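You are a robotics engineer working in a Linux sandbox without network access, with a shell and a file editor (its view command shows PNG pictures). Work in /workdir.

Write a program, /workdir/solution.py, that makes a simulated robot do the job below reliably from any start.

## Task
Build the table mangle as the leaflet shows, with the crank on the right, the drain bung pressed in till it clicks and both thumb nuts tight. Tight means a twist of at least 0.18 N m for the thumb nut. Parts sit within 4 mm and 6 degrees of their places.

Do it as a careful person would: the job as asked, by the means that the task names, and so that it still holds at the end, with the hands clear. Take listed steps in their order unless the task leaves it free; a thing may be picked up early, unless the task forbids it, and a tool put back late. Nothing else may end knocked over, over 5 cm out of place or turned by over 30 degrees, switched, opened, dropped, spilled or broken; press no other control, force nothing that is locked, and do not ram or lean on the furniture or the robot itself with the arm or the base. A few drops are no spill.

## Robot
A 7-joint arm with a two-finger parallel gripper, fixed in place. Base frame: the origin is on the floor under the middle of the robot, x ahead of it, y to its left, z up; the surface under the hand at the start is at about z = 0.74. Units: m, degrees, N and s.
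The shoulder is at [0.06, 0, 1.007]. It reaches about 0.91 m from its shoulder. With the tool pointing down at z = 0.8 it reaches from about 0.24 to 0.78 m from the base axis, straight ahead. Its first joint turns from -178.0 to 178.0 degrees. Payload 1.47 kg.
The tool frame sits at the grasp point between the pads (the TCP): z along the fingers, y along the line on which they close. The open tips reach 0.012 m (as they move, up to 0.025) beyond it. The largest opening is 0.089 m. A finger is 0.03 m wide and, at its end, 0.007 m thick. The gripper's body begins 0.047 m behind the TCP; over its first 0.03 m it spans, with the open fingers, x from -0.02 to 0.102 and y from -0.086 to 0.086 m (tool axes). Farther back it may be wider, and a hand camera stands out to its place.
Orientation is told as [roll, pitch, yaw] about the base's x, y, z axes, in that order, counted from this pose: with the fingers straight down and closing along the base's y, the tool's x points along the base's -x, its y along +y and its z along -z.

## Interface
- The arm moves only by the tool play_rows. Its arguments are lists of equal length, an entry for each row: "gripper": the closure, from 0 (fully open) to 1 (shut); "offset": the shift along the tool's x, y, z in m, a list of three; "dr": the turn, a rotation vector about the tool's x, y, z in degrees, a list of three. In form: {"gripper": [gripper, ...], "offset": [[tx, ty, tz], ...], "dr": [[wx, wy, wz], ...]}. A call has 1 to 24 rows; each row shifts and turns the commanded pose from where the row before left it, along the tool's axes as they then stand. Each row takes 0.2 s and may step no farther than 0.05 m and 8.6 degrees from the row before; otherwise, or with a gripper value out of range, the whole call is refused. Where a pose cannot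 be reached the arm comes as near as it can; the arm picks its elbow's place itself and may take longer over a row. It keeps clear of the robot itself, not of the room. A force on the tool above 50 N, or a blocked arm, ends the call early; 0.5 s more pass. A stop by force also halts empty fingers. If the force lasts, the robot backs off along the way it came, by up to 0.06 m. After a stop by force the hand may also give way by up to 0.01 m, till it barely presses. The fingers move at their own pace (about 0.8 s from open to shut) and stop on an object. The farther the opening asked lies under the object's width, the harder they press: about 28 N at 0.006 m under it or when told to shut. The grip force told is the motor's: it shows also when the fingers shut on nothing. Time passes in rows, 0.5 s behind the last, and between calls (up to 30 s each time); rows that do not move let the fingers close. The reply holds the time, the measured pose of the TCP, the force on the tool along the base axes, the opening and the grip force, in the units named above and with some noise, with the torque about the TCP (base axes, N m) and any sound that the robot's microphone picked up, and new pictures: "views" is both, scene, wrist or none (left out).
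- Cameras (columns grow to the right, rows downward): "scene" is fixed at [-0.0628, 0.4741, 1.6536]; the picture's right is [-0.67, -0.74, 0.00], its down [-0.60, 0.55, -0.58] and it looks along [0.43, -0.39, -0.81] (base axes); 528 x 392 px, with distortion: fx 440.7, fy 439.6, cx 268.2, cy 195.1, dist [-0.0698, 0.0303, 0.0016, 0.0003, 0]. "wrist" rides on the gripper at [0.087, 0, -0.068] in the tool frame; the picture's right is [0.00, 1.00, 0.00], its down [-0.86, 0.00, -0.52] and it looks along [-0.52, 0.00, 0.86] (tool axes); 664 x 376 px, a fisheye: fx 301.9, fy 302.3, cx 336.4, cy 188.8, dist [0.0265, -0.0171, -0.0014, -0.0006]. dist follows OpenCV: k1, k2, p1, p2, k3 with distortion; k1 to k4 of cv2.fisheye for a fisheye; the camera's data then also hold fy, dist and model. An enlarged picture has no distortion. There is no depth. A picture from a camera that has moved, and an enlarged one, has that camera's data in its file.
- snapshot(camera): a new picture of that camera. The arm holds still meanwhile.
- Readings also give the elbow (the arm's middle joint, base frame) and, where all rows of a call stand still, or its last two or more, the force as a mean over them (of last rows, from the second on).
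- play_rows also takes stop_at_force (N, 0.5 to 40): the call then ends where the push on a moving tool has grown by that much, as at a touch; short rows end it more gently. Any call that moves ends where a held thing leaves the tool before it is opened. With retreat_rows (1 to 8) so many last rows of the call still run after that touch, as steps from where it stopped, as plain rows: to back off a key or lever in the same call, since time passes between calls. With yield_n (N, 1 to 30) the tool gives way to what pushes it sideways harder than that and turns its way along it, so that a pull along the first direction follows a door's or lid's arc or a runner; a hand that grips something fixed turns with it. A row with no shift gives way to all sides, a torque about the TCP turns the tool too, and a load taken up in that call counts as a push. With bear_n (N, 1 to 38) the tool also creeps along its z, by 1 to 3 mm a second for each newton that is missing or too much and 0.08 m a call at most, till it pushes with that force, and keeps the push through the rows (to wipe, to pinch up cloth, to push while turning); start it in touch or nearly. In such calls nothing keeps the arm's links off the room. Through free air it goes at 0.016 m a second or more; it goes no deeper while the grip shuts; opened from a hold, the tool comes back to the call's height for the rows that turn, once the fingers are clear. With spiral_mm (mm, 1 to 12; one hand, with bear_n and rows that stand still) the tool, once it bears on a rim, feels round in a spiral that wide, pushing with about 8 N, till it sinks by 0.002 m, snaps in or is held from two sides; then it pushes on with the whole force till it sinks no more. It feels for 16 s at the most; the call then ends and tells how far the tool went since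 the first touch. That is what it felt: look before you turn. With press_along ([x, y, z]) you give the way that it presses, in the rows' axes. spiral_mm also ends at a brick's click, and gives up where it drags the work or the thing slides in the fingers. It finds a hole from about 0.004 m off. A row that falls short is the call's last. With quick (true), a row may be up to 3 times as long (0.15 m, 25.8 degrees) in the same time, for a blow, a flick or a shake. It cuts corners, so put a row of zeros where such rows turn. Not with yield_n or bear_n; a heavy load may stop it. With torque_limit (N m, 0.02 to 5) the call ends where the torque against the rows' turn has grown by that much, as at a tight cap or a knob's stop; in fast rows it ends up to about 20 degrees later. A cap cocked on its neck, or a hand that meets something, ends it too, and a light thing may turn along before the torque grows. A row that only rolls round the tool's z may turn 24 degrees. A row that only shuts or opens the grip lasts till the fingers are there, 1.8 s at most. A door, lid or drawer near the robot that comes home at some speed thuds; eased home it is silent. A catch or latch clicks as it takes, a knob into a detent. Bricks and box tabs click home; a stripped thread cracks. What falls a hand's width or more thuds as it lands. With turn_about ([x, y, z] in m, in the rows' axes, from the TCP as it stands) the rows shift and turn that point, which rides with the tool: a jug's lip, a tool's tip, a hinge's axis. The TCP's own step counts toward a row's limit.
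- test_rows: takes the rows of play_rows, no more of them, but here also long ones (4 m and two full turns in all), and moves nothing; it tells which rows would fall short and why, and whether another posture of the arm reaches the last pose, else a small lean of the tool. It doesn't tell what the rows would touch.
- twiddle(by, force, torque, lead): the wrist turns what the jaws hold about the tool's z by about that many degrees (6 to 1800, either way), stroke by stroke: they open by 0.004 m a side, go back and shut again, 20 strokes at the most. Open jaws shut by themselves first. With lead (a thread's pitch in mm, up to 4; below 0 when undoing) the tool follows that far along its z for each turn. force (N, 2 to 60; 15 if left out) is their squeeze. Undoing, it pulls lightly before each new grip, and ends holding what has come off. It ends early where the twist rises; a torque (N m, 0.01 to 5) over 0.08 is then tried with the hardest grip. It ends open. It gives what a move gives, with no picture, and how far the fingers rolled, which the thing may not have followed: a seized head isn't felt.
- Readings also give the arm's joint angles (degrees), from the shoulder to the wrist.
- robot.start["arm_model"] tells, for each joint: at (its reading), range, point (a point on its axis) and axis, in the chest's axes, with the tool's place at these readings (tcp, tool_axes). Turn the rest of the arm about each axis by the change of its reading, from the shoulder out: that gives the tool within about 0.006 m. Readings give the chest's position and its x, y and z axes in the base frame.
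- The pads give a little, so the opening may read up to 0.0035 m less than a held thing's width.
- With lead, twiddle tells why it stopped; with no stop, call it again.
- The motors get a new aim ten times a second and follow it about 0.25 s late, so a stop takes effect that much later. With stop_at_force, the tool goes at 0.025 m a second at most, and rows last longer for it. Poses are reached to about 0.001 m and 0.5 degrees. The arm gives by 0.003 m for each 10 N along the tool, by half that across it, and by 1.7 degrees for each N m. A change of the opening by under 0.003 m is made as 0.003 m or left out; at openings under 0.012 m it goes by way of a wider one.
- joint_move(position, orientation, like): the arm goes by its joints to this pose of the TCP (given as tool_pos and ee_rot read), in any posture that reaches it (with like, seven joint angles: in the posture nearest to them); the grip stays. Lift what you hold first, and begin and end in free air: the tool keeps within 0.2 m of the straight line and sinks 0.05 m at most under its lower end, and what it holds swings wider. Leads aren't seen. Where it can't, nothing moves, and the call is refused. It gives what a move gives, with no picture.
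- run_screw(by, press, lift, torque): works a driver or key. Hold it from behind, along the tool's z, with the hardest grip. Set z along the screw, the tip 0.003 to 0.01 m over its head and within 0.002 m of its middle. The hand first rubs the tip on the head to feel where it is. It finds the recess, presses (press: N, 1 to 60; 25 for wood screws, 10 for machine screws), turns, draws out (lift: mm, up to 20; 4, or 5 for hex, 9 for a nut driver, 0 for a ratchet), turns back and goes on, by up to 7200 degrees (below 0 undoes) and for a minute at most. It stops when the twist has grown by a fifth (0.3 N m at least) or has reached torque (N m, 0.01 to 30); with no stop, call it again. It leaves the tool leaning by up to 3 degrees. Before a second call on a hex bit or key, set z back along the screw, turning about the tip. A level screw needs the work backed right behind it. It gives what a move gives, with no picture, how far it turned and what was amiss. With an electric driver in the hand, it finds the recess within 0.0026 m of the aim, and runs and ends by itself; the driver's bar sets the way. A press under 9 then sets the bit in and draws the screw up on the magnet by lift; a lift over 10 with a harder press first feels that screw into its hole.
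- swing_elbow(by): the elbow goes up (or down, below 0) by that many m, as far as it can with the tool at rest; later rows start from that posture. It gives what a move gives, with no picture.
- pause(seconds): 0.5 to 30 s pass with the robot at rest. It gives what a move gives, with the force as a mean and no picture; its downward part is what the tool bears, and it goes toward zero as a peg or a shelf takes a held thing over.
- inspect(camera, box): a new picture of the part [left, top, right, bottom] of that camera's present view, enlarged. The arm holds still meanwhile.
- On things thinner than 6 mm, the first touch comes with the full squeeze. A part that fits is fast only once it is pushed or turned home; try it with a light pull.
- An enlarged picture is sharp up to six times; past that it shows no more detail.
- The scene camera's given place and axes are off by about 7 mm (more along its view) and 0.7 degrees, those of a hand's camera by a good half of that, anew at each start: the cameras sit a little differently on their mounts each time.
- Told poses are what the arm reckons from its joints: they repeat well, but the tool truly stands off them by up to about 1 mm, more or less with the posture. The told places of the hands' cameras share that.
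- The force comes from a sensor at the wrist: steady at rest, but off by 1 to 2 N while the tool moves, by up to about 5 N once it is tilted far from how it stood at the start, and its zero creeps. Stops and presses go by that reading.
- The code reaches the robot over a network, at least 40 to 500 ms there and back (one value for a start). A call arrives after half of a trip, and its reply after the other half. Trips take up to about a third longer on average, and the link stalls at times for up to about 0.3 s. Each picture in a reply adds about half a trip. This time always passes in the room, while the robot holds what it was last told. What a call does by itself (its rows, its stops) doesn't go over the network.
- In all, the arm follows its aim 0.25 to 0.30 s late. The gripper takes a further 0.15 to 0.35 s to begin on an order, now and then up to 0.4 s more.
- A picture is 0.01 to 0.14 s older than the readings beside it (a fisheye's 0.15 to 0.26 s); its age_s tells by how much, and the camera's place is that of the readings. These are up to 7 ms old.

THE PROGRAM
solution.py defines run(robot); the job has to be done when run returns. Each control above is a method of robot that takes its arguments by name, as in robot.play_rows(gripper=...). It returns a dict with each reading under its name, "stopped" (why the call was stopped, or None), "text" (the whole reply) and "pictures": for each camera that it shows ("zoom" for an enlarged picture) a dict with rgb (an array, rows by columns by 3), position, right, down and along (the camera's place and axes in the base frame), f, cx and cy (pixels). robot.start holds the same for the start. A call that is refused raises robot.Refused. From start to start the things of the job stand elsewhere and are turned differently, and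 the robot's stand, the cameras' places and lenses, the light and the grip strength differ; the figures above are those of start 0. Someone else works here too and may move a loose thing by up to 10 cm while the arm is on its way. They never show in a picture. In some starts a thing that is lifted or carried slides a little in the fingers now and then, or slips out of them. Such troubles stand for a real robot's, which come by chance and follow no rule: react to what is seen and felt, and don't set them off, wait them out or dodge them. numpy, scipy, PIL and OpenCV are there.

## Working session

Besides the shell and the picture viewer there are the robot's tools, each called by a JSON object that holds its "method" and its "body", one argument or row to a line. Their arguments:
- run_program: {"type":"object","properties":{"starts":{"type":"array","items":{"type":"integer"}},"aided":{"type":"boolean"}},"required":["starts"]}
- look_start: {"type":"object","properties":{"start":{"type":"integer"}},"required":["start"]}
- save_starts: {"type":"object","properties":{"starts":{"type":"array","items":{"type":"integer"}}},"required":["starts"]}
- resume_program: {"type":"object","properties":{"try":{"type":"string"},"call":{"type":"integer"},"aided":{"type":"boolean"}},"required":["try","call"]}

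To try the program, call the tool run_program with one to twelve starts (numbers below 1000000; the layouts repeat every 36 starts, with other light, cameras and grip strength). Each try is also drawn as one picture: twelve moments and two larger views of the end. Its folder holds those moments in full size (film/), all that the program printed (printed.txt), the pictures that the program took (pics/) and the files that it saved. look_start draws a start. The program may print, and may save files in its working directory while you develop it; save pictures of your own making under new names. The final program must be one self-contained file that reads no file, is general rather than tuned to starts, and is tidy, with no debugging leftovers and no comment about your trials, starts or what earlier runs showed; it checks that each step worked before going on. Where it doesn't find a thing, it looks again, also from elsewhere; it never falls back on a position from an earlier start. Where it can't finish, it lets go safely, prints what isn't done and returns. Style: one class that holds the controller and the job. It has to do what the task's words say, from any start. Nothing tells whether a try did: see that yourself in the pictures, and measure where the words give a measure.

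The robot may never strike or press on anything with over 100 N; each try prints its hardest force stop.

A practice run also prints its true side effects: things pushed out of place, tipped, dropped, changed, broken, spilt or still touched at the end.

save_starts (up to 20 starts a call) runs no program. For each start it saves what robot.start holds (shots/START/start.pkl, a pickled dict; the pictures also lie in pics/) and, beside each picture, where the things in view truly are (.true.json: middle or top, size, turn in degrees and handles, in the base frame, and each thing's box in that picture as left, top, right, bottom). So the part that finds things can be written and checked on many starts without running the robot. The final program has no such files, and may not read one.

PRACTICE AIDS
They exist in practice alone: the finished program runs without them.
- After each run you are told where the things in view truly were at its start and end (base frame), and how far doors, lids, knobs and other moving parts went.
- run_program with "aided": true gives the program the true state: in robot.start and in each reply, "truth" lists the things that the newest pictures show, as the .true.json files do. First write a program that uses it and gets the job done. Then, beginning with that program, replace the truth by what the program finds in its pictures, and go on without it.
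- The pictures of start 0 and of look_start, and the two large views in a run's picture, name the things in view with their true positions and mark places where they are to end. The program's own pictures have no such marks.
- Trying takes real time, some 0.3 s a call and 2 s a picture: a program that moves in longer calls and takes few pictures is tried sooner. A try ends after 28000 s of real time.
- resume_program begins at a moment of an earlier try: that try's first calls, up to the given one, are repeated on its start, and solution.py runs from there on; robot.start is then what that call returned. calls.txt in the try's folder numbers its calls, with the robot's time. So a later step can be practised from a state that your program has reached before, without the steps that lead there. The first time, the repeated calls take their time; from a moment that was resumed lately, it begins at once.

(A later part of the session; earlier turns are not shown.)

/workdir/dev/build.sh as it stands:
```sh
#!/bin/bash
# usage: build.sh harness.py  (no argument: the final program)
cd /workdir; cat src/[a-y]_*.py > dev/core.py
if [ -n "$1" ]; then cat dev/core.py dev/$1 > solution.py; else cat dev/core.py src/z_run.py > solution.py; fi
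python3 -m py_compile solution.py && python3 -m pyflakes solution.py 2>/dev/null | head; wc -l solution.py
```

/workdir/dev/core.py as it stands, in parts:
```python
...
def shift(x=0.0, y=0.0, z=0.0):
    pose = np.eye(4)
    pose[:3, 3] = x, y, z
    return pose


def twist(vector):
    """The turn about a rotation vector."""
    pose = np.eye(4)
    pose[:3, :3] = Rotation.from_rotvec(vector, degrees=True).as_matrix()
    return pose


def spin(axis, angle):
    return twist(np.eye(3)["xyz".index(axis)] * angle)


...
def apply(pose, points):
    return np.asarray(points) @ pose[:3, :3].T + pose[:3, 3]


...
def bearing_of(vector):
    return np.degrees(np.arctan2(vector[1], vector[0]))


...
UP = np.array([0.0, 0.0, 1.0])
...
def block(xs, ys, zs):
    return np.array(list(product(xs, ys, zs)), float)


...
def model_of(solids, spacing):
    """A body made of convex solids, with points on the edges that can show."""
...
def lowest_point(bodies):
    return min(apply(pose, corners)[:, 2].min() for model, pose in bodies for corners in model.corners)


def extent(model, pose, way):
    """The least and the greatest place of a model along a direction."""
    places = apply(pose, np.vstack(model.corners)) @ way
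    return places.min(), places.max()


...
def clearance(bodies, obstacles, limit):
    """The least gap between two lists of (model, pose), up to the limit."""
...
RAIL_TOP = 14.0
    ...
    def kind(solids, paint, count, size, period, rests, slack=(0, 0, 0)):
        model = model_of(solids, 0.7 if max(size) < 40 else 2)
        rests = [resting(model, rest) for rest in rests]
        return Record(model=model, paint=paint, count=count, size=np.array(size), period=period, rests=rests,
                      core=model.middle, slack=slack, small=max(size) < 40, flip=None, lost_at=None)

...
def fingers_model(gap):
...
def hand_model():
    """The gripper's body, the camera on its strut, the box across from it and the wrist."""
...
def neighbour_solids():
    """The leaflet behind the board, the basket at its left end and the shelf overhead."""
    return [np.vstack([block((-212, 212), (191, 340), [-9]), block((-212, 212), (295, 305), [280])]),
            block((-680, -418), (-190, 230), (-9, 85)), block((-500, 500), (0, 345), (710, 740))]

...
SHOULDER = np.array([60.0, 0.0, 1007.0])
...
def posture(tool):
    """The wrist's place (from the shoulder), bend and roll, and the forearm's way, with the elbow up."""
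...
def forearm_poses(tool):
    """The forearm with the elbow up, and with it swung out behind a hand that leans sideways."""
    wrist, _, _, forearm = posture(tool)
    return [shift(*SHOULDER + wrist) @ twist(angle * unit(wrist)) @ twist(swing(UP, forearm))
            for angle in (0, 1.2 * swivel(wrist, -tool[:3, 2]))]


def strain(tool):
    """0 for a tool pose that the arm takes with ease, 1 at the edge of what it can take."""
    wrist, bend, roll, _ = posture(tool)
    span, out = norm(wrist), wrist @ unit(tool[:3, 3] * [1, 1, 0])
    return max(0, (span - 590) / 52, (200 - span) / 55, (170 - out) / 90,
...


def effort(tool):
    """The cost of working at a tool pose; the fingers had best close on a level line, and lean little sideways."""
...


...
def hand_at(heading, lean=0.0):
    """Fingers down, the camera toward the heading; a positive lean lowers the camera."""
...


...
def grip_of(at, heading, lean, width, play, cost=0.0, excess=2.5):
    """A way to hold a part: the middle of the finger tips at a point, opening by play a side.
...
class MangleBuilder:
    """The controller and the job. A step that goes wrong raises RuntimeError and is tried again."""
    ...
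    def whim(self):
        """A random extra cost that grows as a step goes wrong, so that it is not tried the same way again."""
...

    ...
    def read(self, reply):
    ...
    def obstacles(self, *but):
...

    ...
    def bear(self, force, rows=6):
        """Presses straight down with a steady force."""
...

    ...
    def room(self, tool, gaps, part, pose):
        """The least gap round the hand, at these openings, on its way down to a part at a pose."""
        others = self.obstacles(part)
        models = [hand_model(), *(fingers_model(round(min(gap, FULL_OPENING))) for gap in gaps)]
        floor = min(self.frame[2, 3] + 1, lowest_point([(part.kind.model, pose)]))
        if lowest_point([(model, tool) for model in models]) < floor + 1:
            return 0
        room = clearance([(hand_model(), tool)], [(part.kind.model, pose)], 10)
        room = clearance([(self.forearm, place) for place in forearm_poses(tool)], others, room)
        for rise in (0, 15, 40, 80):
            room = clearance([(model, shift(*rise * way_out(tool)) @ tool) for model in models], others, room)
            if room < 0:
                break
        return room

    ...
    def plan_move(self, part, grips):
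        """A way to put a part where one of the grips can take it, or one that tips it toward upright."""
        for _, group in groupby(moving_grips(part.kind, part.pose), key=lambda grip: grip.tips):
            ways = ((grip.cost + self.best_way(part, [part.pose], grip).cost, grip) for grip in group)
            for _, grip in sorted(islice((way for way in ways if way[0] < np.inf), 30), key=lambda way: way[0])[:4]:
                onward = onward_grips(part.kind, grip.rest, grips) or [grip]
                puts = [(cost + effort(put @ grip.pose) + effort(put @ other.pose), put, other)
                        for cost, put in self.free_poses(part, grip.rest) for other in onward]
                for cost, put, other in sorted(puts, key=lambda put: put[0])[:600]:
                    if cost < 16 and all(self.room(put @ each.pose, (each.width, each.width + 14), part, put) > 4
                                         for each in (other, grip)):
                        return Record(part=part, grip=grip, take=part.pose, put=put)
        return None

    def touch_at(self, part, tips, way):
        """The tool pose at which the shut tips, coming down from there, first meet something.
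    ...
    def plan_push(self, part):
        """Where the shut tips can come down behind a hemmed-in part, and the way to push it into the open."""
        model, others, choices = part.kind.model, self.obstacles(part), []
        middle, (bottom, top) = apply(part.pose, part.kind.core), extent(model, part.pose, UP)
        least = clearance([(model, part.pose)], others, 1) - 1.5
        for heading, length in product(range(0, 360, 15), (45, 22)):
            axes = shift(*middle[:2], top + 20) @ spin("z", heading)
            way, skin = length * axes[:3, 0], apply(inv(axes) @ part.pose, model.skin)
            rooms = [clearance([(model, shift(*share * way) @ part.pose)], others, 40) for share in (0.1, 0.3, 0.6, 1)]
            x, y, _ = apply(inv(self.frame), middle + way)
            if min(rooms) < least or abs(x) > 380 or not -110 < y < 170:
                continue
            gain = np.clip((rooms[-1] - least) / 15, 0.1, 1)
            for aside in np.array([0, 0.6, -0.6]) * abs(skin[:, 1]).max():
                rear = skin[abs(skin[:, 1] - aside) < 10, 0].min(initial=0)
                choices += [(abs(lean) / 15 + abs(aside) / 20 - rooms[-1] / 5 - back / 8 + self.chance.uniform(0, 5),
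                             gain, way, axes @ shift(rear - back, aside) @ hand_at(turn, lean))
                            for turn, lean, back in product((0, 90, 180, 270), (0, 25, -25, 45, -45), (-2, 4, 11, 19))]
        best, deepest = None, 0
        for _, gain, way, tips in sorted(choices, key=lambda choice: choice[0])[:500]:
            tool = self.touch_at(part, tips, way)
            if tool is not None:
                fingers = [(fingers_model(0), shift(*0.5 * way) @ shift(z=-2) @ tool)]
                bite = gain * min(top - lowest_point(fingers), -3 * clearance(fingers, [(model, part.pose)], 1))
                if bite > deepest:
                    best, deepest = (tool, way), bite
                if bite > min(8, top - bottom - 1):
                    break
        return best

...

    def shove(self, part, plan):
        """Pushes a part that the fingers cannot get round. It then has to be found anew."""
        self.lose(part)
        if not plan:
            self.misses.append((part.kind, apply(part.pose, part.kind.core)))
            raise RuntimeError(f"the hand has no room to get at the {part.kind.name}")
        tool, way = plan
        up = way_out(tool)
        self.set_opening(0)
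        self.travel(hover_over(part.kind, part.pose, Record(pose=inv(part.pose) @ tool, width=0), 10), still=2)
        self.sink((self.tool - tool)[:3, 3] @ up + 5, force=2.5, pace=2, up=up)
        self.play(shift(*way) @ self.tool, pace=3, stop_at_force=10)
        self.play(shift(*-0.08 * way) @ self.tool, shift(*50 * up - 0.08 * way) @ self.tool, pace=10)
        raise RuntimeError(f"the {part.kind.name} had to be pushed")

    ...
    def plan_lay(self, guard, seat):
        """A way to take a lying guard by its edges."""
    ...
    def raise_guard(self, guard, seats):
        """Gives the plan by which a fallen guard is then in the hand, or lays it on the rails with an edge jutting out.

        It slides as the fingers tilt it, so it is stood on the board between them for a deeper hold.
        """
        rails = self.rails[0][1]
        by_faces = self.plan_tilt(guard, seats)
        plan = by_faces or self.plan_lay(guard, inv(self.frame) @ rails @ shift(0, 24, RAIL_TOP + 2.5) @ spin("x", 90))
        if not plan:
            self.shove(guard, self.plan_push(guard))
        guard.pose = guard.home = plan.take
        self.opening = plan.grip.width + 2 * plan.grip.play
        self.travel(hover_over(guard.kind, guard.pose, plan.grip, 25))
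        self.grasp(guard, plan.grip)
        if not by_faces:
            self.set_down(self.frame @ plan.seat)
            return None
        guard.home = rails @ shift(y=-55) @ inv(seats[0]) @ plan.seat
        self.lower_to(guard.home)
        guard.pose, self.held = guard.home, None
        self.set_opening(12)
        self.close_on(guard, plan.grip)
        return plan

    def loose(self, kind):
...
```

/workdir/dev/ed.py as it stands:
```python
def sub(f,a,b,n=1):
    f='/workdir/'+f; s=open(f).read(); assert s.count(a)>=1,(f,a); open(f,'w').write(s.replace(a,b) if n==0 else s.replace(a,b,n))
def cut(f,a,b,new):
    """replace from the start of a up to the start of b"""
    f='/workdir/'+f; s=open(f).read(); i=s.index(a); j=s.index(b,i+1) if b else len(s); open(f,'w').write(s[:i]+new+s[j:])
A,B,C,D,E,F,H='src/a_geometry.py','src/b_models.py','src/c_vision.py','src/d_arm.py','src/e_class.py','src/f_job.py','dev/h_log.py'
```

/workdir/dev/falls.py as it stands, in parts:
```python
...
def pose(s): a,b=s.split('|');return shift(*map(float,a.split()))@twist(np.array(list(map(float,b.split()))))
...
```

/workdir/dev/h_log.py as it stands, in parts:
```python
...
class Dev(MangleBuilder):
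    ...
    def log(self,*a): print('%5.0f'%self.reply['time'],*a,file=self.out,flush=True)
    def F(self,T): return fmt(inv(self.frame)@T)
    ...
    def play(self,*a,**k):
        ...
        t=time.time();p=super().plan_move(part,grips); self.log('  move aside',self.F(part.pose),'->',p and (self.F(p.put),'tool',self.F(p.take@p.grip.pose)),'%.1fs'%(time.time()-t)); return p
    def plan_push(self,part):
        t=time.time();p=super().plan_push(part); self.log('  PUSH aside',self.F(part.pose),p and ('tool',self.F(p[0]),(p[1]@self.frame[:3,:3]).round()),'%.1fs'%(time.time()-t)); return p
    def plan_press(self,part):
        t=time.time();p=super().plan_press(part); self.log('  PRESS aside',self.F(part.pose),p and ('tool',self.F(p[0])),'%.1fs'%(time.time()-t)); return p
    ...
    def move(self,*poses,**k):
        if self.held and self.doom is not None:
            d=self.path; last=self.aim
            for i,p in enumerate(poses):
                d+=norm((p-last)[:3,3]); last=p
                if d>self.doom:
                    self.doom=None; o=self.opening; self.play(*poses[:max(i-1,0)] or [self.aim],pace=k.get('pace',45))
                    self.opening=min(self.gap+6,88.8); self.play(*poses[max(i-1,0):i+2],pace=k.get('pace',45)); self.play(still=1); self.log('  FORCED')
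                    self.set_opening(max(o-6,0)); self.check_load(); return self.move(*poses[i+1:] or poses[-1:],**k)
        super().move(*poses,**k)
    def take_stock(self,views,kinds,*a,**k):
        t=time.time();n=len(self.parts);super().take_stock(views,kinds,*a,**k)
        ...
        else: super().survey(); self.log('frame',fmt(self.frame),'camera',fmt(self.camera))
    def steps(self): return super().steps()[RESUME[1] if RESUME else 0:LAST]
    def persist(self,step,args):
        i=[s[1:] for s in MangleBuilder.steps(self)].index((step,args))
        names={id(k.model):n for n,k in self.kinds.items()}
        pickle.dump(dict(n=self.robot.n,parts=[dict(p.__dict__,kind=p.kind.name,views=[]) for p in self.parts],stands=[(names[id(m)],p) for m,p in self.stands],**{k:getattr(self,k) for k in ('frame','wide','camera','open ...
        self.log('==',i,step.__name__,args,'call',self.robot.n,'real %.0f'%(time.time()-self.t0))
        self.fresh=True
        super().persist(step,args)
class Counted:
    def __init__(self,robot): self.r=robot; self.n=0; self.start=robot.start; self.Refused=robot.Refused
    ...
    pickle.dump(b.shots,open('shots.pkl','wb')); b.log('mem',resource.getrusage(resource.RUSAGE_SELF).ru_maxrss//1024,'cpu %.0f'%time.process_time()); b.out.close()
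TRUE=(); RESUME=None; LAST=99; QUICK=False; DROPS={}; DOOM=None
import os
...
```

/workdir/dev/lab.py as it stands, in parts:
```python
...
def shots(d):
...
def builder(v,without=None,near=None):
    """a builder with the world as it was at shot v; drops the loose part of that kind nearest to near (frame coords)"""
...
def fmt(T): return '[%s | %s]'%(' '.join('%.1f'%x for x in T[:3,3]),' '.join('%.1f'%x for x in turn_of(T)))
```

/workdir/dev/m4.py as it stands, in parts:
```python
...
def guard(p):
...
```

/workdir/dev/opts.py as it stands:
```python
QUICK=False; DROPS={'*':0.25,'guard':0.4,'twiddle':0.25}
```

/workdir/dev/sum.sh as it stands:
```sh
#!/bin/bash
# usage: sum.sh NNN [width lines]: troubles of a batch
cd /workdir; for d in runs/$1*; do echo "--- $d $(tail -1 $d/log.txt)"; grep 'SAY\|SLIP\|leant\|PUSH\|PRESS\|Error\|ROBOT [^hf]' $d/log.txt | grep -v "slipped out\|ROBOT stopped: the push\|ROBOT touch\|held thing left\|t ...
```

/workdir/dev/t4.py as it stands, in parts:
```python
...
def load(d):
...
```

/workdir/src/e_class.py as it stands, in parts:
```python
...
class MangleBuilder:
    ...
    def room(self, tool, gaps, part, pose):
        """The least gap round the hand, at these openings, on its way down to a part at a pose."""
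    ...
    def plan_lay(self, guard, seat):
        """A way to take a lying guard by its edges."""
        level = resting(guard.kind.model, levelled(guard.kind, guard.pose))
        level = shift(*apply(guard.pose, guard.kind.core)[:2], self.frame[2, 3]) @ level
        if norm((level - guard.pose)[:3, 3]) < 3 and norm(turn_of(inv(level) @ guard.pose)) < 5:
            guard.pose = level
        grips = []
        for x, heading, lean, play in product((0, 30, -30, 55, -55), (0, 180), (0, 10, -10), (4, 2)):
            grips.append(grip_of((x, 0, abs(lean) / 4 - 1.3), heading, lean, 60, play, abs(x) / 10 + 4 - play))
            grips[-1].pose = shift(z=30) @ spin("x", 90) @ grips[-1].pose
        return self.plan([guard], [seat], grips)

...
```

```bash
cd /workdir; dev/sum.sh 044 120 22
```

```text
--- runs/044_start69  2636 mem 339 cpu 176
 90 SLIP pan [-274.8 57.5 75.5 | 0.2 -0.0 -1.1] call 36
 240 SLIP pan [-0.5 53.8 55.2 | 0.5 -0.4 0.1] call 97
 464 SLIP bung [-8.5 109.2 63.9 | -8.2 -84.8 11.8] call 192
 921 SLIP block [52.0 110.3 55.6 | 0.1 0.1 -0.0] call 371
 1260 SLIP spring [104.6 0.2 185.3 | -0.4 -0.1 90.1] call 506
 1444 FORCED twiddle. pic 123 call 561
 1687 FORCED twiddle. pic 127 call 600
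 1858 SLIP guard [55.1 108.5 59.5 | -9.9 -0.2 0.2] call 630
 1918 PUSH aside [97.9 184.4 2.5 | 90.0 -0.1 -0.1] ('tool', '[201.9 136.5 26.5 | 180.0 0.3 0.0]', array([-45., -0., 0.])
 2001 PUSH aside [56.2 127.5 2.5 | 3.2 125.8 125.8] ('tool', '[-47.5 172.7 26.5 | 90.2 -155.8 -0.0]', array([ 39., -22.,
 2066 the arm fell short. pic 152 call 701
 2101 the arm fell short. pic 156 call 715
 2160 PUSH aside [88.2 120.8 2.5 | 2.5 126.2 126.2] ('tool', '[195.0 145.7 26.5 | 142.9 -109.4 -0.0]', array([-43., -12.
 2244 PUSH aside [53.8 119.1 2.5 | 3.1 125.9 125.9] ('tool', '[-49.9 164.2 26.5 | 90.2 -155.8 -0.0]', array([ 39., -22.,
 2331 PUSH aside [86.0 113.1 2.5 | 2.5 126.1 126.1] ('tool', '[184.7 169.4 26.5 | 142.9 -109.4 -0.0]', array([-43., -12.
 2386 the arm fell short. pic 187 call 817
 2445 PUSH aside [48.1 100.4 2.5 | 1.5 126.6 126.6] ('tool', '[153.5 149.8 26.5 | 127.4 -127.2 -0.0]', array([-45., -0.,
 2528 PUSH aside [18.3 98.1 2.5 | 0.9 -126.9 -126.9] ('tool', '[-86.2 128.0 26.7 | 0.1 -180.0 -0.0]', array([22., 0., 0.
 2607 PUSH aside [36.0 97.9 2.5 | 0.2 -127.2 -127.2] ('tool', '[-68.1 127.8 26.8 | 0.1 -180.0 -0.0]', array([22., 0., 0.
 2624 SAY Stopped: a step went wrong too often. Not done: the splash guard. pic 214 call 903
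--- runs/044_start70  1332 mem 339 cpu 108
 117 SLIP bung [-12.7 -53.2 137.0 | 20.4 -41.7 100.8] call 61
 380 SLIP bearing [120.5 3.6 230.7 | 0.3 0.1 6.1] call 190
 1322 SAY The mangle is built. pic 103 call 511
--- runs/044_start71  1508 mem 339 cpu 92
 77 SLIP pan [-245.2 107.5 75.7 | 0.1 -0.2 0.0] call 38
 212 ROBOT out of reach, approached as far as the arm can: row 1 [-62.9 -112.7 59.2 | 155.4 -8.2 84.7] [-133.1, -25.4, 1
 986 SLIP nut [146.2 36.6 232.5 | -0.1 -0.2 57.8] call 427
 1391 the guard is not in its place. pic 111 call 550
 1499 SAY The mangle is built. pic 123 call 606
--- runs/044_start72  2327 mem 339 cpu 160
 415 SLIP plain roller [-269.7 40.5 62.2 | 0.1 0.2 -179.9] call 196
 489 SLIP plain roller [-260.2 121.2 83.2 | -0.1 0.4 -0.2] call 231
 566 SLIP plain roller [-0.4 58.7 238.5 | 0.1 -0.2 180.0] call 268
 914 SLIP nut [190.5 108.5 85.7 | -0.1 -0.2 0.2] call 445
 1575 SLIP guard [161.6 134.4 55.3 | -2.1 0.1 0.0] call 613
 1626 PUSH aside [199.2 138.2 2.5 | 90.0 -1.2 -1.2] ('tool', '[93.4 136.1 26.8 | 23.3 178.5 0.0]', array([ 43., -12., 0.
 1694 PUSH aside [238.3 129.6 2.5 | 89.9 -4.0 -4.0] ('tool', '[181.9 153.3 26.5 | 166.3 -68.8 -0.0]', array([ 32., -32.,
 1763 PUSH aside [240.7 107.5 2.5 | 90.0 1.5 1.5] ('tool', '[136.7 97.2 26.5 | 180.0 0.1 0.0]', array([22., 0., 0.])) 0.
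 1826 PUSH aside [259.0 105.5 2.5 | 90.0 -0.2 -0.2] ('tool', '[176.1 123.2 26.5 | 173.9 -46.6 -0.0]', array([ 39., -22.,
 1894 PUSH aside [259.7 92.0 2.5 | 89.9 5.6 5.6] ('tool', '[158.1 90.5 26.5 | 142.8 109.6 0.0]', array([ 43., -12., 0.])
 1958 PUSH aside [291.6 82.8 2.5 | 89.9 5.9 5.9] ('tool', '[267.8 101.1 26.8 | 155.9 -90.0 -0.0]', array([ 11., -19., 0.
 2026 PUSH aside [304.6 8.0 2.5 | 10.1 -122.4 -122.4] ('tool', '[286.8 85.8 26.5 | 23.5 -178.5 -0.0]', array([ 12., -43.
 2097 PUSH aside [314.4 -23.5 2.5 | 14.0 -120.2 -120.2] ('tool', '[244.3 42.3 26.8 | 173.8 -46.7 -0.0]', array([ 19., -1
 2165 PUSH aside [320.1 -30.1 2.5 | 17.3 -118.4 -118.4] ('tool', '[210.8 -28.3 26.5 | 178.5 23.4 0.0]', array([21., 6., 
 2231 PUSH aside [319.8 31.3 2.5 | 89.4 12.4 12.4] ('tool', '[266.9 37.7 26.8 | 46.6 173.9 0.0]', array([ 39., -23., 0.]
 2302 PUSH aside [331.2 8.6 2.5 | 88.7 18.0 18.0] ('tool', '[329.8 29.7 26.8 | 109.6 142.8 0.0]', array([ 6., -21., 0.])
 2315 SAY Stopped: a step went wrong too often. Not done: the splash guard. pic 233 call 930
--- runs/044_start73  1820 mem 339 cpu 225
 191 SLIP bung [-19.4 83.8 62.5 | 93.3 17.6 135.3] call 96
 590 SLIP block [311.6 38.6 55.4 | -0.0 -0.1 -0.2] call 296
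 813 SLIP block [-23.4 109.9 55.8 | -0.1 -0.1 -0.1] call 386
 905 ROBOT the forearm leant on something, up to 51 N / stopped in row 19: the arm was blocked (forearm on something out
 905 stopped in row 19: the arm was blocked (forearm on something outside); the commanded pose is now the measured one. 
 909 ROBOT the forearm leant on something, up to 13 N [-119.7 110.7 55.9 | -0.9 155.2 -0.3] [8.0, 31.4, 27.5, 105.7, -37
 970 ROBOT the forearm leant on something, up to 20 N / stopped in row 19: the arm was blocked; the commanded pose is no
 970 stopped in row 19: the arm was blocked; the commanded pose is now the measured one. pic 95 call 448
 975 ROBOT the forearm leant on something, up to 7 N [-121.2 111.1 56.0 | -1.0 154.8 0.2] [18.9, 29.3, 15.1, 106.2, -32.
 1040 ROBOT the forearm leant on something, up to 56 N / stopped in row 8: the arm was blocked (forearm on something out
 1041 ROBOT the forearm leant on something, up to 15 N [-320.3 -35.4 45.7 | 46.1 -123.6 19.4] [8.4, 32.7, 28.7, 117.4, 4
 1042 ROBOT the forearm leant on something, up to 7 N [-320.3 -35.4 45.7 | 46.1 -123.6 19.4] [8.4, 32.7, 28.7, 117.4, 47
 1043 ROBOT the forearm leant on something, up to 7 N [-319.6 -37.1 90.1 | 46.1 -123.6 19.5] [7.0, 26.3, 29.8, 118.2, 47
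 1435 FORCED twiddle. pic 146 call 641
 1812 SAY The mangle is built. pic 155 call 712
--- runs/044_start74  3003 mem 339 cpu 377
 172 the fingers missed the bung. pic 23 call 85
 494 SLIP plain roller [-57.4 117.7 77.5 | -0.4 -0.3 -179.9] call 238
 617 SLIP block [-147.2 110.6 54.6 | -0.0 -0.1 -0.2] call 297
 864 SLIP spring [25.5 102.1 99.8 | -0.3 0.2 81.3] call 398
 934 SLIP spring [112.5 97.4 114.6 | 0.1 0.1 114.4] call 428
 1093 the spring is not where it was. pic 121 call 500
 1150 the spring is not where it was. pic 130 call 523
 1312 SLIP bar [-118.5 130.0 60.2 | 0.5 -0.2 178.9] call 601
 1434 SLIP nut [-22.1 112.1 147.7 | -0.0 0.1 15.0] call 659
 1505 SLIP nut [-104.5 -20.0 209.0 | 0.1 -0.0 -0.1] call 691
 1780 SLIP nut [-79.2 17.2 228.4 | -44.3 174.2 0.1] call 745
 1958 SLIP nut [-91.9 125.7 31.2 | -0.4 -0.0 -170.5] call 821
 2244 SLIP guard [0.5 94.2 56.2 | -15.1 0.1 0.1] call 884
 2297 PUSH aside [15.4 168.0 -0.6 | 84.1 0.5 0.4] ('tool', '[122.0 152.5 26.5 | 173.9 46.6 0.0]', array([-19., -11., 0.]
 2364 PUSH aside [2.5 105.5 2.5 | 0.1 127.2 127.2] ('tool', '[107.8 163.7 26.5 | 23.5 -178.5 -0.0]', array([-21., -6., 0
 2432 PUSH aside [-14.2 101.2 2.5 | 1.5 -126.6 -126.6] ('tool', '[89.4 131.1 26.7 | 0.0 180.0 0.0]', array([-22., 0., 0.
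 2501 PUSH aside [-31.6 101.6 2.5 | 0.7 -126.9 -126.9] ('tool', '[72.3 112.9 26.9 | 0.1 180.0 0.0]', array([-45., 0., 0.
 2569 PUSH aside [-72.9 105.3 2.5 | 2.8 126.0 126.0] ('tool', '[33.0 135.1 26.9 | 180.0 -0.1 -0.0]', array([-45., 0., 0.
 2639 PUSH aside [-112.8 104.9 2.5 | 0.9 126.9 126.9] ('tool', '[-217.5 163.1 26.8 | 178.4 -23.6 -0.0]', array([21., -6.
 2708 PUSH aside [-97.6 101.3 2.5 | 2.8 126.0 126.0] ('tool', '[7.3 111.0 26.7 | 180.0 -0.1 -0.0]', array([-45., 0., 0.]
 2777 PUSH aside [-131.5 104.9 2.5 | 4.7 125.1 125.1] ('tool', '[-232.7 162.7 26.5 | 23.6 178.4 0.0]', array([21., -6., 
 2844 PUSH aside [-117.0 101.7 2.5 | 6.1 124.4 124.4] ('tool', '[-8.8 131.5 26.6 | 0.1 180.0 0.0]', array([-22., 0., 0.]
--- runs/044_start75  1645 mem 339 cpu 147
 83 SLIP pan [-0.8 133.0 55.4 | 0.1 0.0 -0.2] call 39
 238 ROBOT out of reach, approached as far as the arm can: row 1 [-60.2 129.8 129.5 | -104.5 -136.5 -9.0] [26.2, 20.2, 3
 251 ROBOT out of reach, approached as far as the arm can: row 1 [-38.1 131.1 58.2 | 16.8 -122.0 9.1] [24.5, 48.2, 17.5,
 324 SLIP bearing [-33.7 109.8 75.2 | 0.0 0.0 -0.0] call 163
 564 SLIP plain roller [0.1 0.4 199.7 | 0.2 0.2 180.0] call 274
 821 SLIP nut [-77.6 113.3 75.3 | 0.2 -0.2 89.0] call 415
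 1098 SLIP nut [-20.0 155.4 39.9 | -10.4 -179.6 0.2] call 474
 1173 SLIP nut [-19.6 159.6 47.0 | -2.3 179.8 -0.4] call 506
 1246 the fingers missed the nut. pic 117 call 538
 1635 SAY The mangle is built. pic 144 call 654
--- runs/044_start76  1893 mem 339 cpu 210
 254 SLIP bearing [-116.5 109.3 55.0 | 0.0 0.0 -0.3] call 132
 646 SLIP spring [222.5 113.9 114.6 | 0.0 0.0 88.5] call 327
 728 PUSH aside [250.9 131.5 7.1 | 126.6 -1.4 126.6] ('tool', '[233.9 127.9 34.5 | -142.4 -82.4 -31.6]', array([ 39., -2
 795 PUSH aside [299.7 127.3 7.8 | 2.8 -90.0 2.8] ('tool', '[317.0 123.8 31.5 | -142.6 82.2 31.6]', array([-39., -23., 0
 879 the spring is not where it was. pic 96 call 409
 931 PUSH aside [264.9 117.3 7.2 | 3.5 -90.0 3.5] ('tool', '[284.0 126.4 31.5 | 155.9 -89.9 -0.0]', array([-39., -23., 0
 1003 PUSH aside [232.6 111.8 5.8 | 116.3 7.1 -130.3] ('tool', '[252.0 113.2 26.5 | 109.5 142.9 0.0]', array([-43., -12.
 1121 the spring is not where it was. pic 130 call 512
 1231 the spring is not where it was. pic 145 call 564
 1715 FORCED twiddle. pic 176 call 710
 1885 SAY The mangle is built. pic 181 call 755
```

```bash
cd /workdir; awk '/SLIP guard/{f=1} f' runs/044_start72/log.txt | cut -c1-170 | grep -v "   frame\|   sink\|stock" | head -24; awk '/SLIP guard/{f=1} f' runs/044_start69/log.txt | cut -c1-200 | grep "plan cost\|ROBOT\|elbow\|SAY"|head -20
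cat > /tmp/t.py <<'EOF'
exec(open('/workdir/dev/lab.py').read())
run='044_start72'
V=shots(run); v=V[200]; b=builder(v)
S=pickle.load(open('/workdir/runs/%s/state_13.pkl'%run,'rb')); b.rails=S['rails']
print('rails',fmt(inv(b.frame)@b.rails[0][1]))
g=b.loose(b.kinds['guard']); print([fmt(inv(b.frame)@p.pose) for p in g])
EOF
python3 /tmp/t.py
```

```text
 1575   SLIP guard after 7.5 s, 151 mm [161.6 134.4 55.3 | -2.1 0.1 0.0] call 613
 1575   FORGET guard [161.6 134.4 55.3 | -2.1 0.1 0.0] pic 134 merit 0.85 firm 0.89
 1575 SAY Trouble: the guard slipped out of the fingers. pic 134 call 613
 1587   seat guard pic 135 merit 0.12 sup 0.51 n 281 off 4.7 [2.4 61.6 12.8 | -0.8 -0.0 0.1]
 1605     match guard 1.58 sup 0.98 n 959 [197.8 78.5 2.5 | 2.5 126.0 127.5] pics [136, 137, 138, 139]
 1620   FORGET guard [197.8 78.5 2.5 | 2.5 126.0 127.5] pic 142 merit 0.39 firm 0.20
 1620     match guard 1.50 sup 0.93 n 850 [199.2 138.2 1.2 | 88.9 -1.9 -0.6] pics [140, 141, 142]
 1626   plan None 0.0s
 1626   plan None 0.0s
 1626   plan None 0.0s
 1626   plan None 0.1s
 1626   PUSH aside [199.2 138.2 2.5 | 90.0 -1.2 -1.2] ('tool', '[93.4 136.1 26.8 | 23.3 178.5 0.0]', array([ 43., -12.,   0.])) 0.3s
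 1626   FORGET guard [199.2 138.2 2.5 | 90.0 -1.2 -1.2] pic 143 merit 1.46 firm 0.83
 1642 SAY Trouble: the guard had to be pushed. pic 143 call 641
 1656   seat guard pic 144 merit 0.10 sup 0.43 n 256 off 4.5 [1.5 61.8 12.9 | -0.5 0.3 -0.1]
 1673     match guard 1.55 sup 0.95 n 963 [233.6 69.9 2.0 | 5.6 123.7 125.8] pics [145, 146, 147, 148]
 1689   FORGET guard [233.6 69.9 2.0 | 5.6 123.7 125.8] pic 151 merit 1.54 firm 0.84
 1689     match guard 1.47 sup 0.91 n 851 [238.3 129.6 1.6 | 89.3 -4.6 -3.4] pics [149, 150, 151]
 1694   plan None 0.0s
 1694   plan None 0.0s
 1694   plan None 0.0s
 1694   plan None 0.0s
 1694   PUSH aside [238.3 129.6 2.5 | 89.9 -4.0 -4.0] ('tool', '[181.9 153.3 26.5 | 166.3 -68.8 -0.0]', array([ 32., -32.,   0.])) 0.4s
 1694   FORGET guard [238.3 129.6 2.5 | 89.9 -4.0 -4.0] pic 152 merit 1.49 firm 0.86
 1858 SAY Trouble: the guard slipped out of the fingers. pic 130 call 630
 1940 SAY Trouble: the guard had to be pushed. pic 139 call 658
 2026 SAY Trouble: the guard had to be pushed. pic 148 call 687
 2066 SAY Trouble: the arm fell short. pic 152 call 701
 2101 SAY Trouble: the arm fell short. pic 156 call 715
 2182 SAY Trouble: the guard had to be pushed. pic 165 call 744
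 2265 SAY Trouble: the guard had to be pushed. pic 174 call 774
 2352 SAY Trouble: the guard had to be pushed. pic 183 call 804
 2386 SAY Trouble: the arm fell short. pic 187 call 817
 2466 SAY Trouble: the guard had to be pushed. pic 196 call 846
 2545 SAY Trouble: the guard had to be pushed. pic 205 call 874
 2624 SAY Trouble: the guard had to be pushed. pic 214 call 903
 2624 SAY Stopped: a step went wrong too often. Not done: the splash guard. pic 214 call 903
rails [269.5 161.4 -0.8 | 0.0 0.0 -0.2]
[]
```

```bash
cd /workdir; cat > /tmp/t.py <<'EOF'
exec(open('/workdir/dev/lab.py').read())
run=sys.argv[1]
V=shots(run); v=V[V.S[-1]['n']]; b=builder(v)
S=pickle.load(open('/workdir/runs/%s/state_13.pkl'%run,'rb')); b.rails=S['rails']
b.parts=[p for p in b.parts if p.kind.name!='guard']
k=b.kinds['guard']; rails=b.rails[0][1]
print(fmt(inv(b.frame)@rails))
g=Record(kind=k,pose=b.frame@shift(240,107,2.5)@spin('x',90),placed=False,fallen=False,views=[]); b.parts.append(g)
seat=inv(b.frame) @ rails @ shift(0, 24, RAIL_TOP + 2.5) @ spin("x", 90)
for x,lean in ((0,0),(0,10),(30,0)):
    gr=grip_of((x, 0, abs(lean) / 4 - 1.3), 0, lean, 60, 4); gr.pose=shift(z=30) @ spin("x", 90) @ gr.pose
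    for P in (g.pose@spin('z',180), b.frame@seat@spin('z',180)):
        T=P@gr.pose
        print(x,lean,fmt(inv(b.frame)@T),'effort %.1f'%effort(T),'room',b.room(T,(59,68),g,P),'low',[lowest_point([(fingers_model(w),T)])-b.frame[2,3] for w in (59,68)])
EOF
python3 /tmp/t.py 044_start72; grep -n "def lowest_point" -A4 src/*.py; diff <(grep -A16 "def room" src_ctx10a/e_class.py) <(grep -A16 "def room" src/e_class.py)
```

```text
[269.7 162.0 -0.8 | 0.0 0.0 -0.2]
0 0 [240.0 77.0 21.7 | 0.0 -180.0 -0.0] effort 0.1 room 0 low [np.float64(0.9870037714424598), np.float64(3.1224018143693684)]
0 0 [269.7 156.0 34.9 | -0.3 -180.0 -0.0] effort 0.0 room 10 low [np.float64(14.161205444804295), np.float64(16.296603487731204)]
0 10 [236.4 77.0 23.9 | -0.0 170.0 0.0] effort 0.1 room 0 low [np.float64(0.885516997750301), np.float64(2.9884735461918126)]
0 10 [266.1 156.1 37.1 | 0.3 170.0 -0.0] effort 0.0 room 10 low [np.float64(14.059718671112023), np.float64(16.162675219553535)]
30 0 [210.0 77.0 21.7 | 0.0 -180.0 -0.0] effort 0.0 room 0 low [np.float64(0.9870037714424598), np.float64(3.1224018143693684)]
30 0 [239.7 156.1 34.9 | -0.3 -180.0 -0.0] effort 0.0 room 10 low [np.float64(14.161205444804295), np.float64(16.296603487731204)]
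src/a_geometry.py:150:def lowest_point(bodies):
src/a_geometry.py-151-    return min(apply(pose, corners)[:, 2].min() for model, pose in bodies for corners in model.corners)
src/a_geometry.py-152-
src/a_geometry.py-153-
src/a_geometry.py-154-def extent(model, pose, way):
```

```bash
cd /workdir; sed -i 's|abs(lean) / 4 - 1.3), heading|abs(lean) / 4 - 1.1), heading|' src/e_class.py; awk '$1>=2026 && $1<=2101' runs/044_start69/log.txt | cut -c1-200; echo; awk '$1>=850 && $1<=1060' runs/044_start73/log.txt | grep -v "   frame\|   sink\|stock"| sed 's/the commanded pose is now the measured one//' | cut -c1-260
```

```text
 2026 SAY Trouble: the guard had to be pushed. pic 148 call 687
 2044    frame 0.79 636 [-0.4 0.1 0.1 | 0.0 0.0 0.0]
 2044   seat guard pic 149 merit 0.12 sup 0.51 n 280 off 4.4 [-1.2 61.9 12.9 | -0.3 -0.1 -0.0]
 2066 SAY Trouble: the arm fell short. pic 152 call 701
 2080    frame 0.81 608 [0.3 -0.1 0.1 | 0.0 0.0 0.0]
 2080   seat guard pic 153 merit 0.08 sup 0.40 n 208 off 5.0 [-2.4 62.2 12.5 | -0.1 0.0 -0.3]
 2101 SAY Trouble: the arm fell short. pic 156 call 715

  870   FORGET block [-92.6 110.8 12.9 | 127.0 0.6 -127.0] pic 87 merit 0.36 firm 0.63
  870     match block 0.88 sup 0.84 n 1914 [-92.4 111.3 13.2 | 127.2 0.3 -127.2] pics [85, 86, 87]
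  883   plan None 0.0s
  883   move aside [-92.4 111.3 13.2 | 127.2 0.3 -127.2] -> ('[-326.7 -52.2 2.3 | 18.3 6.7 -138.8]', 'tool', '[-119.2 111.2 31.5 | -0.3 155.0 0.1]') 1.9s
  900   picked pic 89 merit 1.01 firm 0.86 moved [-0.2 0.2 0.6 | -0.3 0.0 0.0] gap 30.8 F [-0.5 -0.3  0. ] grip 18.9
  905    ROBOT the forearm leant on something, up to 51 N / stopped in row 19: the arm was blocked (forearm on something outside);  [-321.0 -38.5 71.3 | 45.9 -123.3 19.4] [-23.0, 49.0, 63.3, 121.3, 11.0, 39.2, -107.5]
  905 SAY Trouble: stopped in row 19: the arm was blocked (forearm on something outside); . pic 89 call 420
  909    ROBOT the forearm leant on something, up to 13 N [-119.7 110.7 55.9 | -0.9 155.2 -0.3] [8.0, 31.4, 27.5, 105.7, -37.8, 66.8, -35.2]
  909    hold block pic 90 0.88 536 [-0.   0.1 -0. ] [ 0. -0.  0.]
  915    carried 16.2 s 558 mm top 37
  940   FORGET block [-93.0 111.1 13.5 | 127.0 0.6 -127.0] pic 93 merit 1.01 firm 0.86
  940     match block 0.89 sup 0.83 n 1866 [-92.8 111.6 13.2 | 127.1 0.5 -127.1] pics [91, 92, 93]
  952   plan None 0.0s
  952   move aside [-92.8 111.6 13.2 | 127.1 0.5 -127.1] -> ('[-326.7 -52.2 2.3 | 18.2 6.7 -138.6]', 'tool', '[-119.6 111.4 31.4 | -0.6 155.0 0.1]') 1.8s
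  966   picked pic 95 merit 0.99 firm 0.82 moved [-0.1 0.4 0.7 | -0.2 0.0 0.0] gap 30.8 F [-0.7  0.3  0. ] grip 17.0
  970    ROBOT the forearm leant on something, up to 20 N / stopped in row 19: the arm was blocked;  [-320.1 -45.2 64.1 | 45.5 -123.1 21.0] [-8.5, 36.5, 47.5, 120.0, 34.7, 45.3, -123.8]
  970 SAY Trouble: stopped in row 19: the arm was blocked; . pic 95 call 448
  975    ROBOT the forearm leant on something, up to 7 N [-121.2 111.1 56.0 | -1.0 154.8 0.2] [18.9, 29.3, 15.1, 106.2, -32.1, 63.8, -38.7]
  975    hold block pic 96 0.90 536 [-0.2  0.1 -0.3] [ 0. -0.  0.]
  979    carried 14.3 s 561 mm top 30
 1005   FORGET block [-93.5 111.2 13.3 | 127.0 0.7 -127.0] pic 99 merit 0.99 firm 0.82
 1005     match block 0.86 sup 0.81 n 1913 [-93.3 111.8 13.2 | 127.0 0.7 -127.0] pics [97, 98, 99]
 1016   plan None 0.0s
 1016   move aside [-93.3 111.8 13.2 | 127.0 0.7 -127.0] -> ('[-326.8 -52.2 2.3 | 18.2 6.7 -138.4]', 'tool', '[-120.2 111.6 31.5 | -0.8 155.0 0.2]') 1.5s
 1030   picked pic 101 merit 1.02 firm 0.82 moved [-0.1 0.3 0.7 | -0.0 0.0 0.0] gap 30.8 F [-0.4  0.4 -0.2] grip 19.3
 1034    hold block pic 102 0.86 536 [-0.8  0.1  0.5] [-0. -0.  0.]
 1040    ROBOT the forearm leant on something, up to 56 N / stopped in row 8: the arm was blocked (forearm on something outside);  [-322.9 -37.6 44.1 | 46.3 -123.5 19.8] [8.7, 33.0, 28.8, 117.2, 47.2, 49.8, -133.7]
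 1040    carried 11.2 s 302 mm top 30
 1041    ROBOT the forearm leant on something, up to 15 N [-320.3 -35.4 45.7 | 46.1 -123.6 19.4] [8.4, 32.7, 28.7, 117.4, 47.3, 49.7, -133.8]
 1042    ROBOT the forearm leant on something, up to 7 N [-320.3 -35.4 45.7 | 46.1 -123.6 19.4] [8.4, 32.7, 28.7, 117.4, 47.3, 49.7, -133.8]
 1043    ROBOT the forearm leant on something, up to 7 N [-319.6 -37.1 90.1 | 46.1 -123.6 19.5] [7.0, 26.3, 29.8, 118.2, 47.2, 54.2, -130.1]
 1055   FORGET block [-326.8 -52.2 2.3 | 18.2 6.7 -138.4] pic 105 merit 1.02 firm 0.82
 1055     match block 0.84 sup 0.85 n 1912 [-326.2 -38.0 1.0 | -0.2 -0.0 -139.5] pics [103, 104, 105]
```

```bash
cd /workdir; cat > /tmp/t.py <<'EOF'
exec(open('/workdir/dev/lab.py').read())
am=pickle.load(open('/workdir/shots/0/start.pkl','rb'))['arm_model']
def fk(q):
    T=np.eye(4); out=[]
    for a,p,ax,qq in zip(am['at'],am['point'],am['axis'],q):
        p=np.array(p)*1000; out.append(apply(T,p)); T=T@shift(*p)@twist((qq-a)*np.array(ax))@shift(*-p)
    out.append(apply(T,np.array(am['tcp'])*1000))
    return np.array(out)+[0,0,1007]
V=shots('044_start73'); v=V[102]; b=builder(v); F=inv(b.frame)
for q in ([-23.0, 49.0, 63.3, 121.3, 11.0, 39.2, -107.5],[-8.5, 36.5, 47.5, 120.0, 34.7, 45.3, -123.8],[8.7, 33.0, 28.8, 117.2, 47.2, 49.8, -133.7]):
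    print(apply(F,fk(q))[[0,3,4,6,7]].round())
T=b.frame@shift(-322.9,-37.6,44.1)@twist(np.array([46.3,-123.5,19.8]))
print('toolz',(F@T)[:3,2].round(2),[ (fmt(F@p)) for p in forearm_poses(T)], apply(F,SHOULDER+posture(T)[0]).round(),posture(T)[1:3])
for p in forearm_poses(T): print([round(clearance([(b.forearm,p)],[o],200)) for o in b.obstacles()])
print([(p.kind.name,apply(F,p.pose[:3,3]).round()) for p in b.parts])
EOF
python3 /tmp/t.py; ls runs/044_start73/film
```

```text
[[  80. -350.  258.]
 [ 129. -114.  433.]
 [-139.   15.  247.]
 [-232.   33.  168.]
 [-321.  -39.   72.]]
[[  80. -350.  258.]
 [  72. -144.  473.]
 [-155.   12.  254.]
 [-233.   29.  160.]
 [-321.  -45.   64.]]
[[  80. -350.  258.]
 [  25. -158.  479.]
 [-167.   17.  243.]
 [-235.   34.  142.]
 [-323.  -38.   44.]]
toolz [-0.59 -0.48 -0.65] ['[-175.4 19.9 248.3 | -149.6 27.5 33.5]', '[-175.4 19.9 248.3 | 130.0 -50.2 -84.6]'] [-175.   20.  248.] (np.float64(60.182888018269935), np.float64(140.79560526973748))
[18, 159, 200, 200, 200, 200, 200, 148, 177, 105, 189, 101, 58, 36, 153]
[18, 146, 200, 200, 200, 200, 200, 140, 179, 97, 152, 92, 53, 35, 164]
[('bar', array([-275.,  120.,   10.])), ('guard', array([271., 161.,   1.])), ('nut', array([301.,  85.,   0.])), ('nut', array([361.,  85.,   0.])), ('spring', array([233., 120.,  -0.])), ('spring', array([300.,   5.,  -1.])), ('pan', array([ 1.,  0., 14.])), ('bung', array([ 56., -28.,  13.])), ('bearing', array([-105.,    0.,   50.])), ('bearing', array([105.,   0.,  50.])), ('crank roller', array([-0., -0., 69.])), ('plain roller', array([ -0.,   0., 113.])), ('block', array([-105.,    0.,  124.]))]
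00_0s.png
01_64s.png
02_102s.png
03_166s.png
04_264s.png
05_372s.png
06_570s.png
07_772s.png
08_958s.png
09_1191s.png
10_1431s.png
11_1820s.png
```

```bash
cd /workdir; python3 - <<'EOF'
exec(open('dev/ed.py').read())
sub(E,'''        room = clearance([(hand_model(), tool)], [(part.kind.model, pose)], 10)
        room = clearance([(self.forearm, place) for place in forearm_poses(tool)], others, room)
''','''        room = clearance([(self.forearm, place) for place in forearm_poses(tool)], others, 60) / 6
        room = clearance([(hand_model(), tool)], [(part.kind.model, pose)], room)
''')
sub(E,'''        """The least gap round the hand, at these openings, on its way down to a part at a pose."""
''','''        """The least gap round the hand, at these openings, on its way down to a part at a pose.

        The forearm's place and shape are less sure, so the gap round it counts for less.
        """
''')
sub(E,'''puts = [(cost + effort(put @ grip.pose) + effort(put @ other.pose), put, other)''','''puts = [(cost + effort(put @ grip.pose) + effort(put @ other.pose) + self.whim(), put, other)''')
sub(H,'''        super().move(*poses,**k)
''','''        try: super().move(*poses,**k)
        except RuntimeError as e:
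            if 'short' in str(e): self.log('   SHORT',self.F(poses[-1]),self.F(self.tool),self.force,self.reply['joint angles'],'strain %.2f'%strain(poses[-1]))
            raise
''')
sub(H,'''    def steps(self): return super().steps()[RESUME[1] if RESUME else 0:LAST]
''','''    def steps(self): return [super().steps()[i] for i in ONLY] if ONLY else super().steps()[RESUME[1] if RESUME else 0:LAST]
''')
sub(H,"[super().steps()[i] for i in ONLY]","[MangleBuilder.steps(self)[i] for i in ONLY]")
sub(H,'''        self.fresh=True
''','''        self.fresh=True
        if ONLY and i==13: self.neighbours=model_of(neighbour_solids()+[block((-120,120),(-28,28),(171,183)),block((90,120),(6,35),(183,199)),block((-120,-90),(-35,-6),(183,199)),block((-85,85),(-22,22),(47,135))],6)
''')
sub(H,"TRUE=(); ","ONLY=(); TRUE=(); ")
EOF
echo "ONLY=(13,); DROPS={'guard':1}; DOOM=(40,420)" > dev/opts.py; dev/build.sh h_log.py; python3 /dev/stdin <<'EOF'
import sys
sys.argv=['','044_start72']
exec(open('/workdir/dev/lab.py').read())
for run in ('044_start72','044_start74','044_start76'):
    V=shots(run); v=V[V.S[-1]['n']]; b=builder(v)
    S=pickle.load(open('/workdir/runs/%s/state_13.pkl'%run,'rb')); b.rails=S['rails']
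    b.parts=[p for p in b.parts if p.kind.name!='guard']
    k=b.kinds['guard']; rails=b.rails[0][1]
    g=Record(kind=k,pose=None,placed=False,fallen=False,views=[]); b.parts.append(g)
    seat=inv(b.frame) @ rails @ shift(0, 24, RAIL_TOP + 2.5) @ spin("x", 90)
    print(run)
    for y in (155,145,135,125,115,105):
        row=[]
        for x in (-200,-100,0,60,120,170):
            g.pose=b.frame@shift(x,y+30,2.5)@spin('x',90); p=b.plan_lay(g,seat); row.append('%5.1f'%p.cost if p else '    -')
        print(y,*row)
EOF
```

```text
2188 solution.py
044_start72
155   6.7     -     -     -     -     -
145   5.4     -     -     -     -  12.6
135   3.0   3.2   3.3   5.6   8.2   4.9
125   3.1   3.5   3.4   5.6   8.1   5.5
115   3.0   6.9   6.9   6.9   8.2   5.6
105   3.0     -     -     -   9.9   5.8
044_start74
155   6.6     -     -     -     -     -
145   5.2     -     -     -     -   9.1
135   2.8   3.8   3.9   6.1   8.1   4.7
125   3.2   3.7   3.7   6.1   9.6   4.8
115   3.1   6.9   6.9   8.2  10.5   5.2
105   3.3     -     -     -  10.7   5.6
044_start76
155   6.7     -     -     -     -     -
145   5.3     -     -     -     -  15.9
135   2.9   4.5   4.1   6.6  11.5   4.4
125   3.4   4.2   3.9   6.4  12.5   6.6
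115   3.3   7.1   7.1   7.1  13.6   9.3
105   3.3     -     -     -     -   9.7
```

```bash
cd /workdir; python3 - <<'EOF'
exec(open('dev/ed.py').read())
cut(E,"    def plan_push(self","        best, deepest = None, 0",'''    def ways_out(self, part):
        """The ways that a part is free to slide, each with the room that it then has and how much of that is new."""
        model, others, ways = part.kind.model, self.obstacles(part), []
        least = clearance([(model, part.pose)], others, 1) - 1.5
        for heading, length in product(range(0, 360, 15), (45, 22)):
            way = length * spin("z", heading)[:3, 0]
            rooms = [clearance([(model, shift(*share * way) @ part.pose)], others, 40) for share in (0.1, 0.3, 0.6, 1)]
            x, y, _ = apply(inv(self.frame), apply(part.pose, part.kind.core) + way)
            if min(rooms) >= least and abs(x) <= 380 and -110 < y < 170:
                ways.append((way, rooms[-1], rooms[-1] - least))
        return ways

    def plan_drag(self, part):
        """Where the shut tips can bear on the middle of a flat part, and the way to draw it into the open."""
        over = shift(*apply(part.pose, part.kind.core) + 10 * UP)
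        ways = sorted(self.ways_out(part), key=lambda way: self.whim() - way[1])
        for (way, _, _), turn in product(ways, (0, 180, 90, 270)):
            tool = self.touch_at(part, over @ hand_at(bearing_of(self.frame[:3, 0]) + turn), way)
            if tool is not None:
                return tool, way
        return None

    def plan_push(self, part):
        """Where the shut tips can come down behind a hemmed-in part, and the way to push it into the open."""
        model, choices = part.kind.model, []
        middle, (bottom, top) = apply(part.pose, part.kind.core), extent(model, part.pose, UP)
        for way, room, gained in self.ways_out(part):
            axes = shift(*middle[:2], top + 20) @ spin("z", bearing_of(way))
            skin, gain = apply(inv(axes) @ part.pose, model.skin), np.clip(gained / 15, 0.1, 1)
            for aside in np.array([0, 0.6, -0.6]) * abs(skin[:, 1]).max():
                rear = skin[abs(skin[:, 1] - aside) < 10, 0].min(initial=0)
                choices += [(abs(lean) / 15 + abs(aside) / 20 - room / 5 - back / 8 + self.chance.uniform(0, 5),
                             gain, way, axes @ shift(rear - back, aside) @ hand_at(turn, lean))
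                            for turn, lean, back in product((0, 90, 180, 270), (0, 25, -25, 45, -45), (-2, 4, 11, 19))]
''')
sub(E,'''    def shove(self, part, plan):
        """Pushes a part that the fingers cannot get round. It then has to be found anew."""''','''    def shove(self, part, plan, drag=False):
        """Pushes or drags a part that the fingers cannot get round. It then has to be found anew."""''')
sub(E,'''        self.play(shift(*way) @ self.tool, pace=3, stop_at_force=10)
''','''        if drag:
            self.bear(6)
        self.play(shift(*way) @ self.tool, pace=3, **{"bear_n": 6} if drag else {"stop_at_force": 10})
''')
sub(E,'''            self.shove(guard, self.plan_push(guard))
        guard.pose = guard.home''','''            drag = abs(guard.pose[2, 1]) > 0.97 and self.attempt % 3 and self.plan_drag(guard)
            self.shove(guard, drag or self.plan_push(guard), bool(drag))
        guard.pose = guard.home''')
sub(H,"    def plan_press(self,part):",'''    def plan_drag(self,part):
        t=time.time();p=super().plan_drag(part); self.log('  PUSH drag',self.F(part.pose),p and ('tool',self.F(p[0]),(p[1]@self.frame[:3,:3]).round()),'%.1fs'%(time.time()-t)); return p
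    def plan_press(self,part):''')
EOF
dev/build.sh h_log.py
```

```text
2209 solution.py
```

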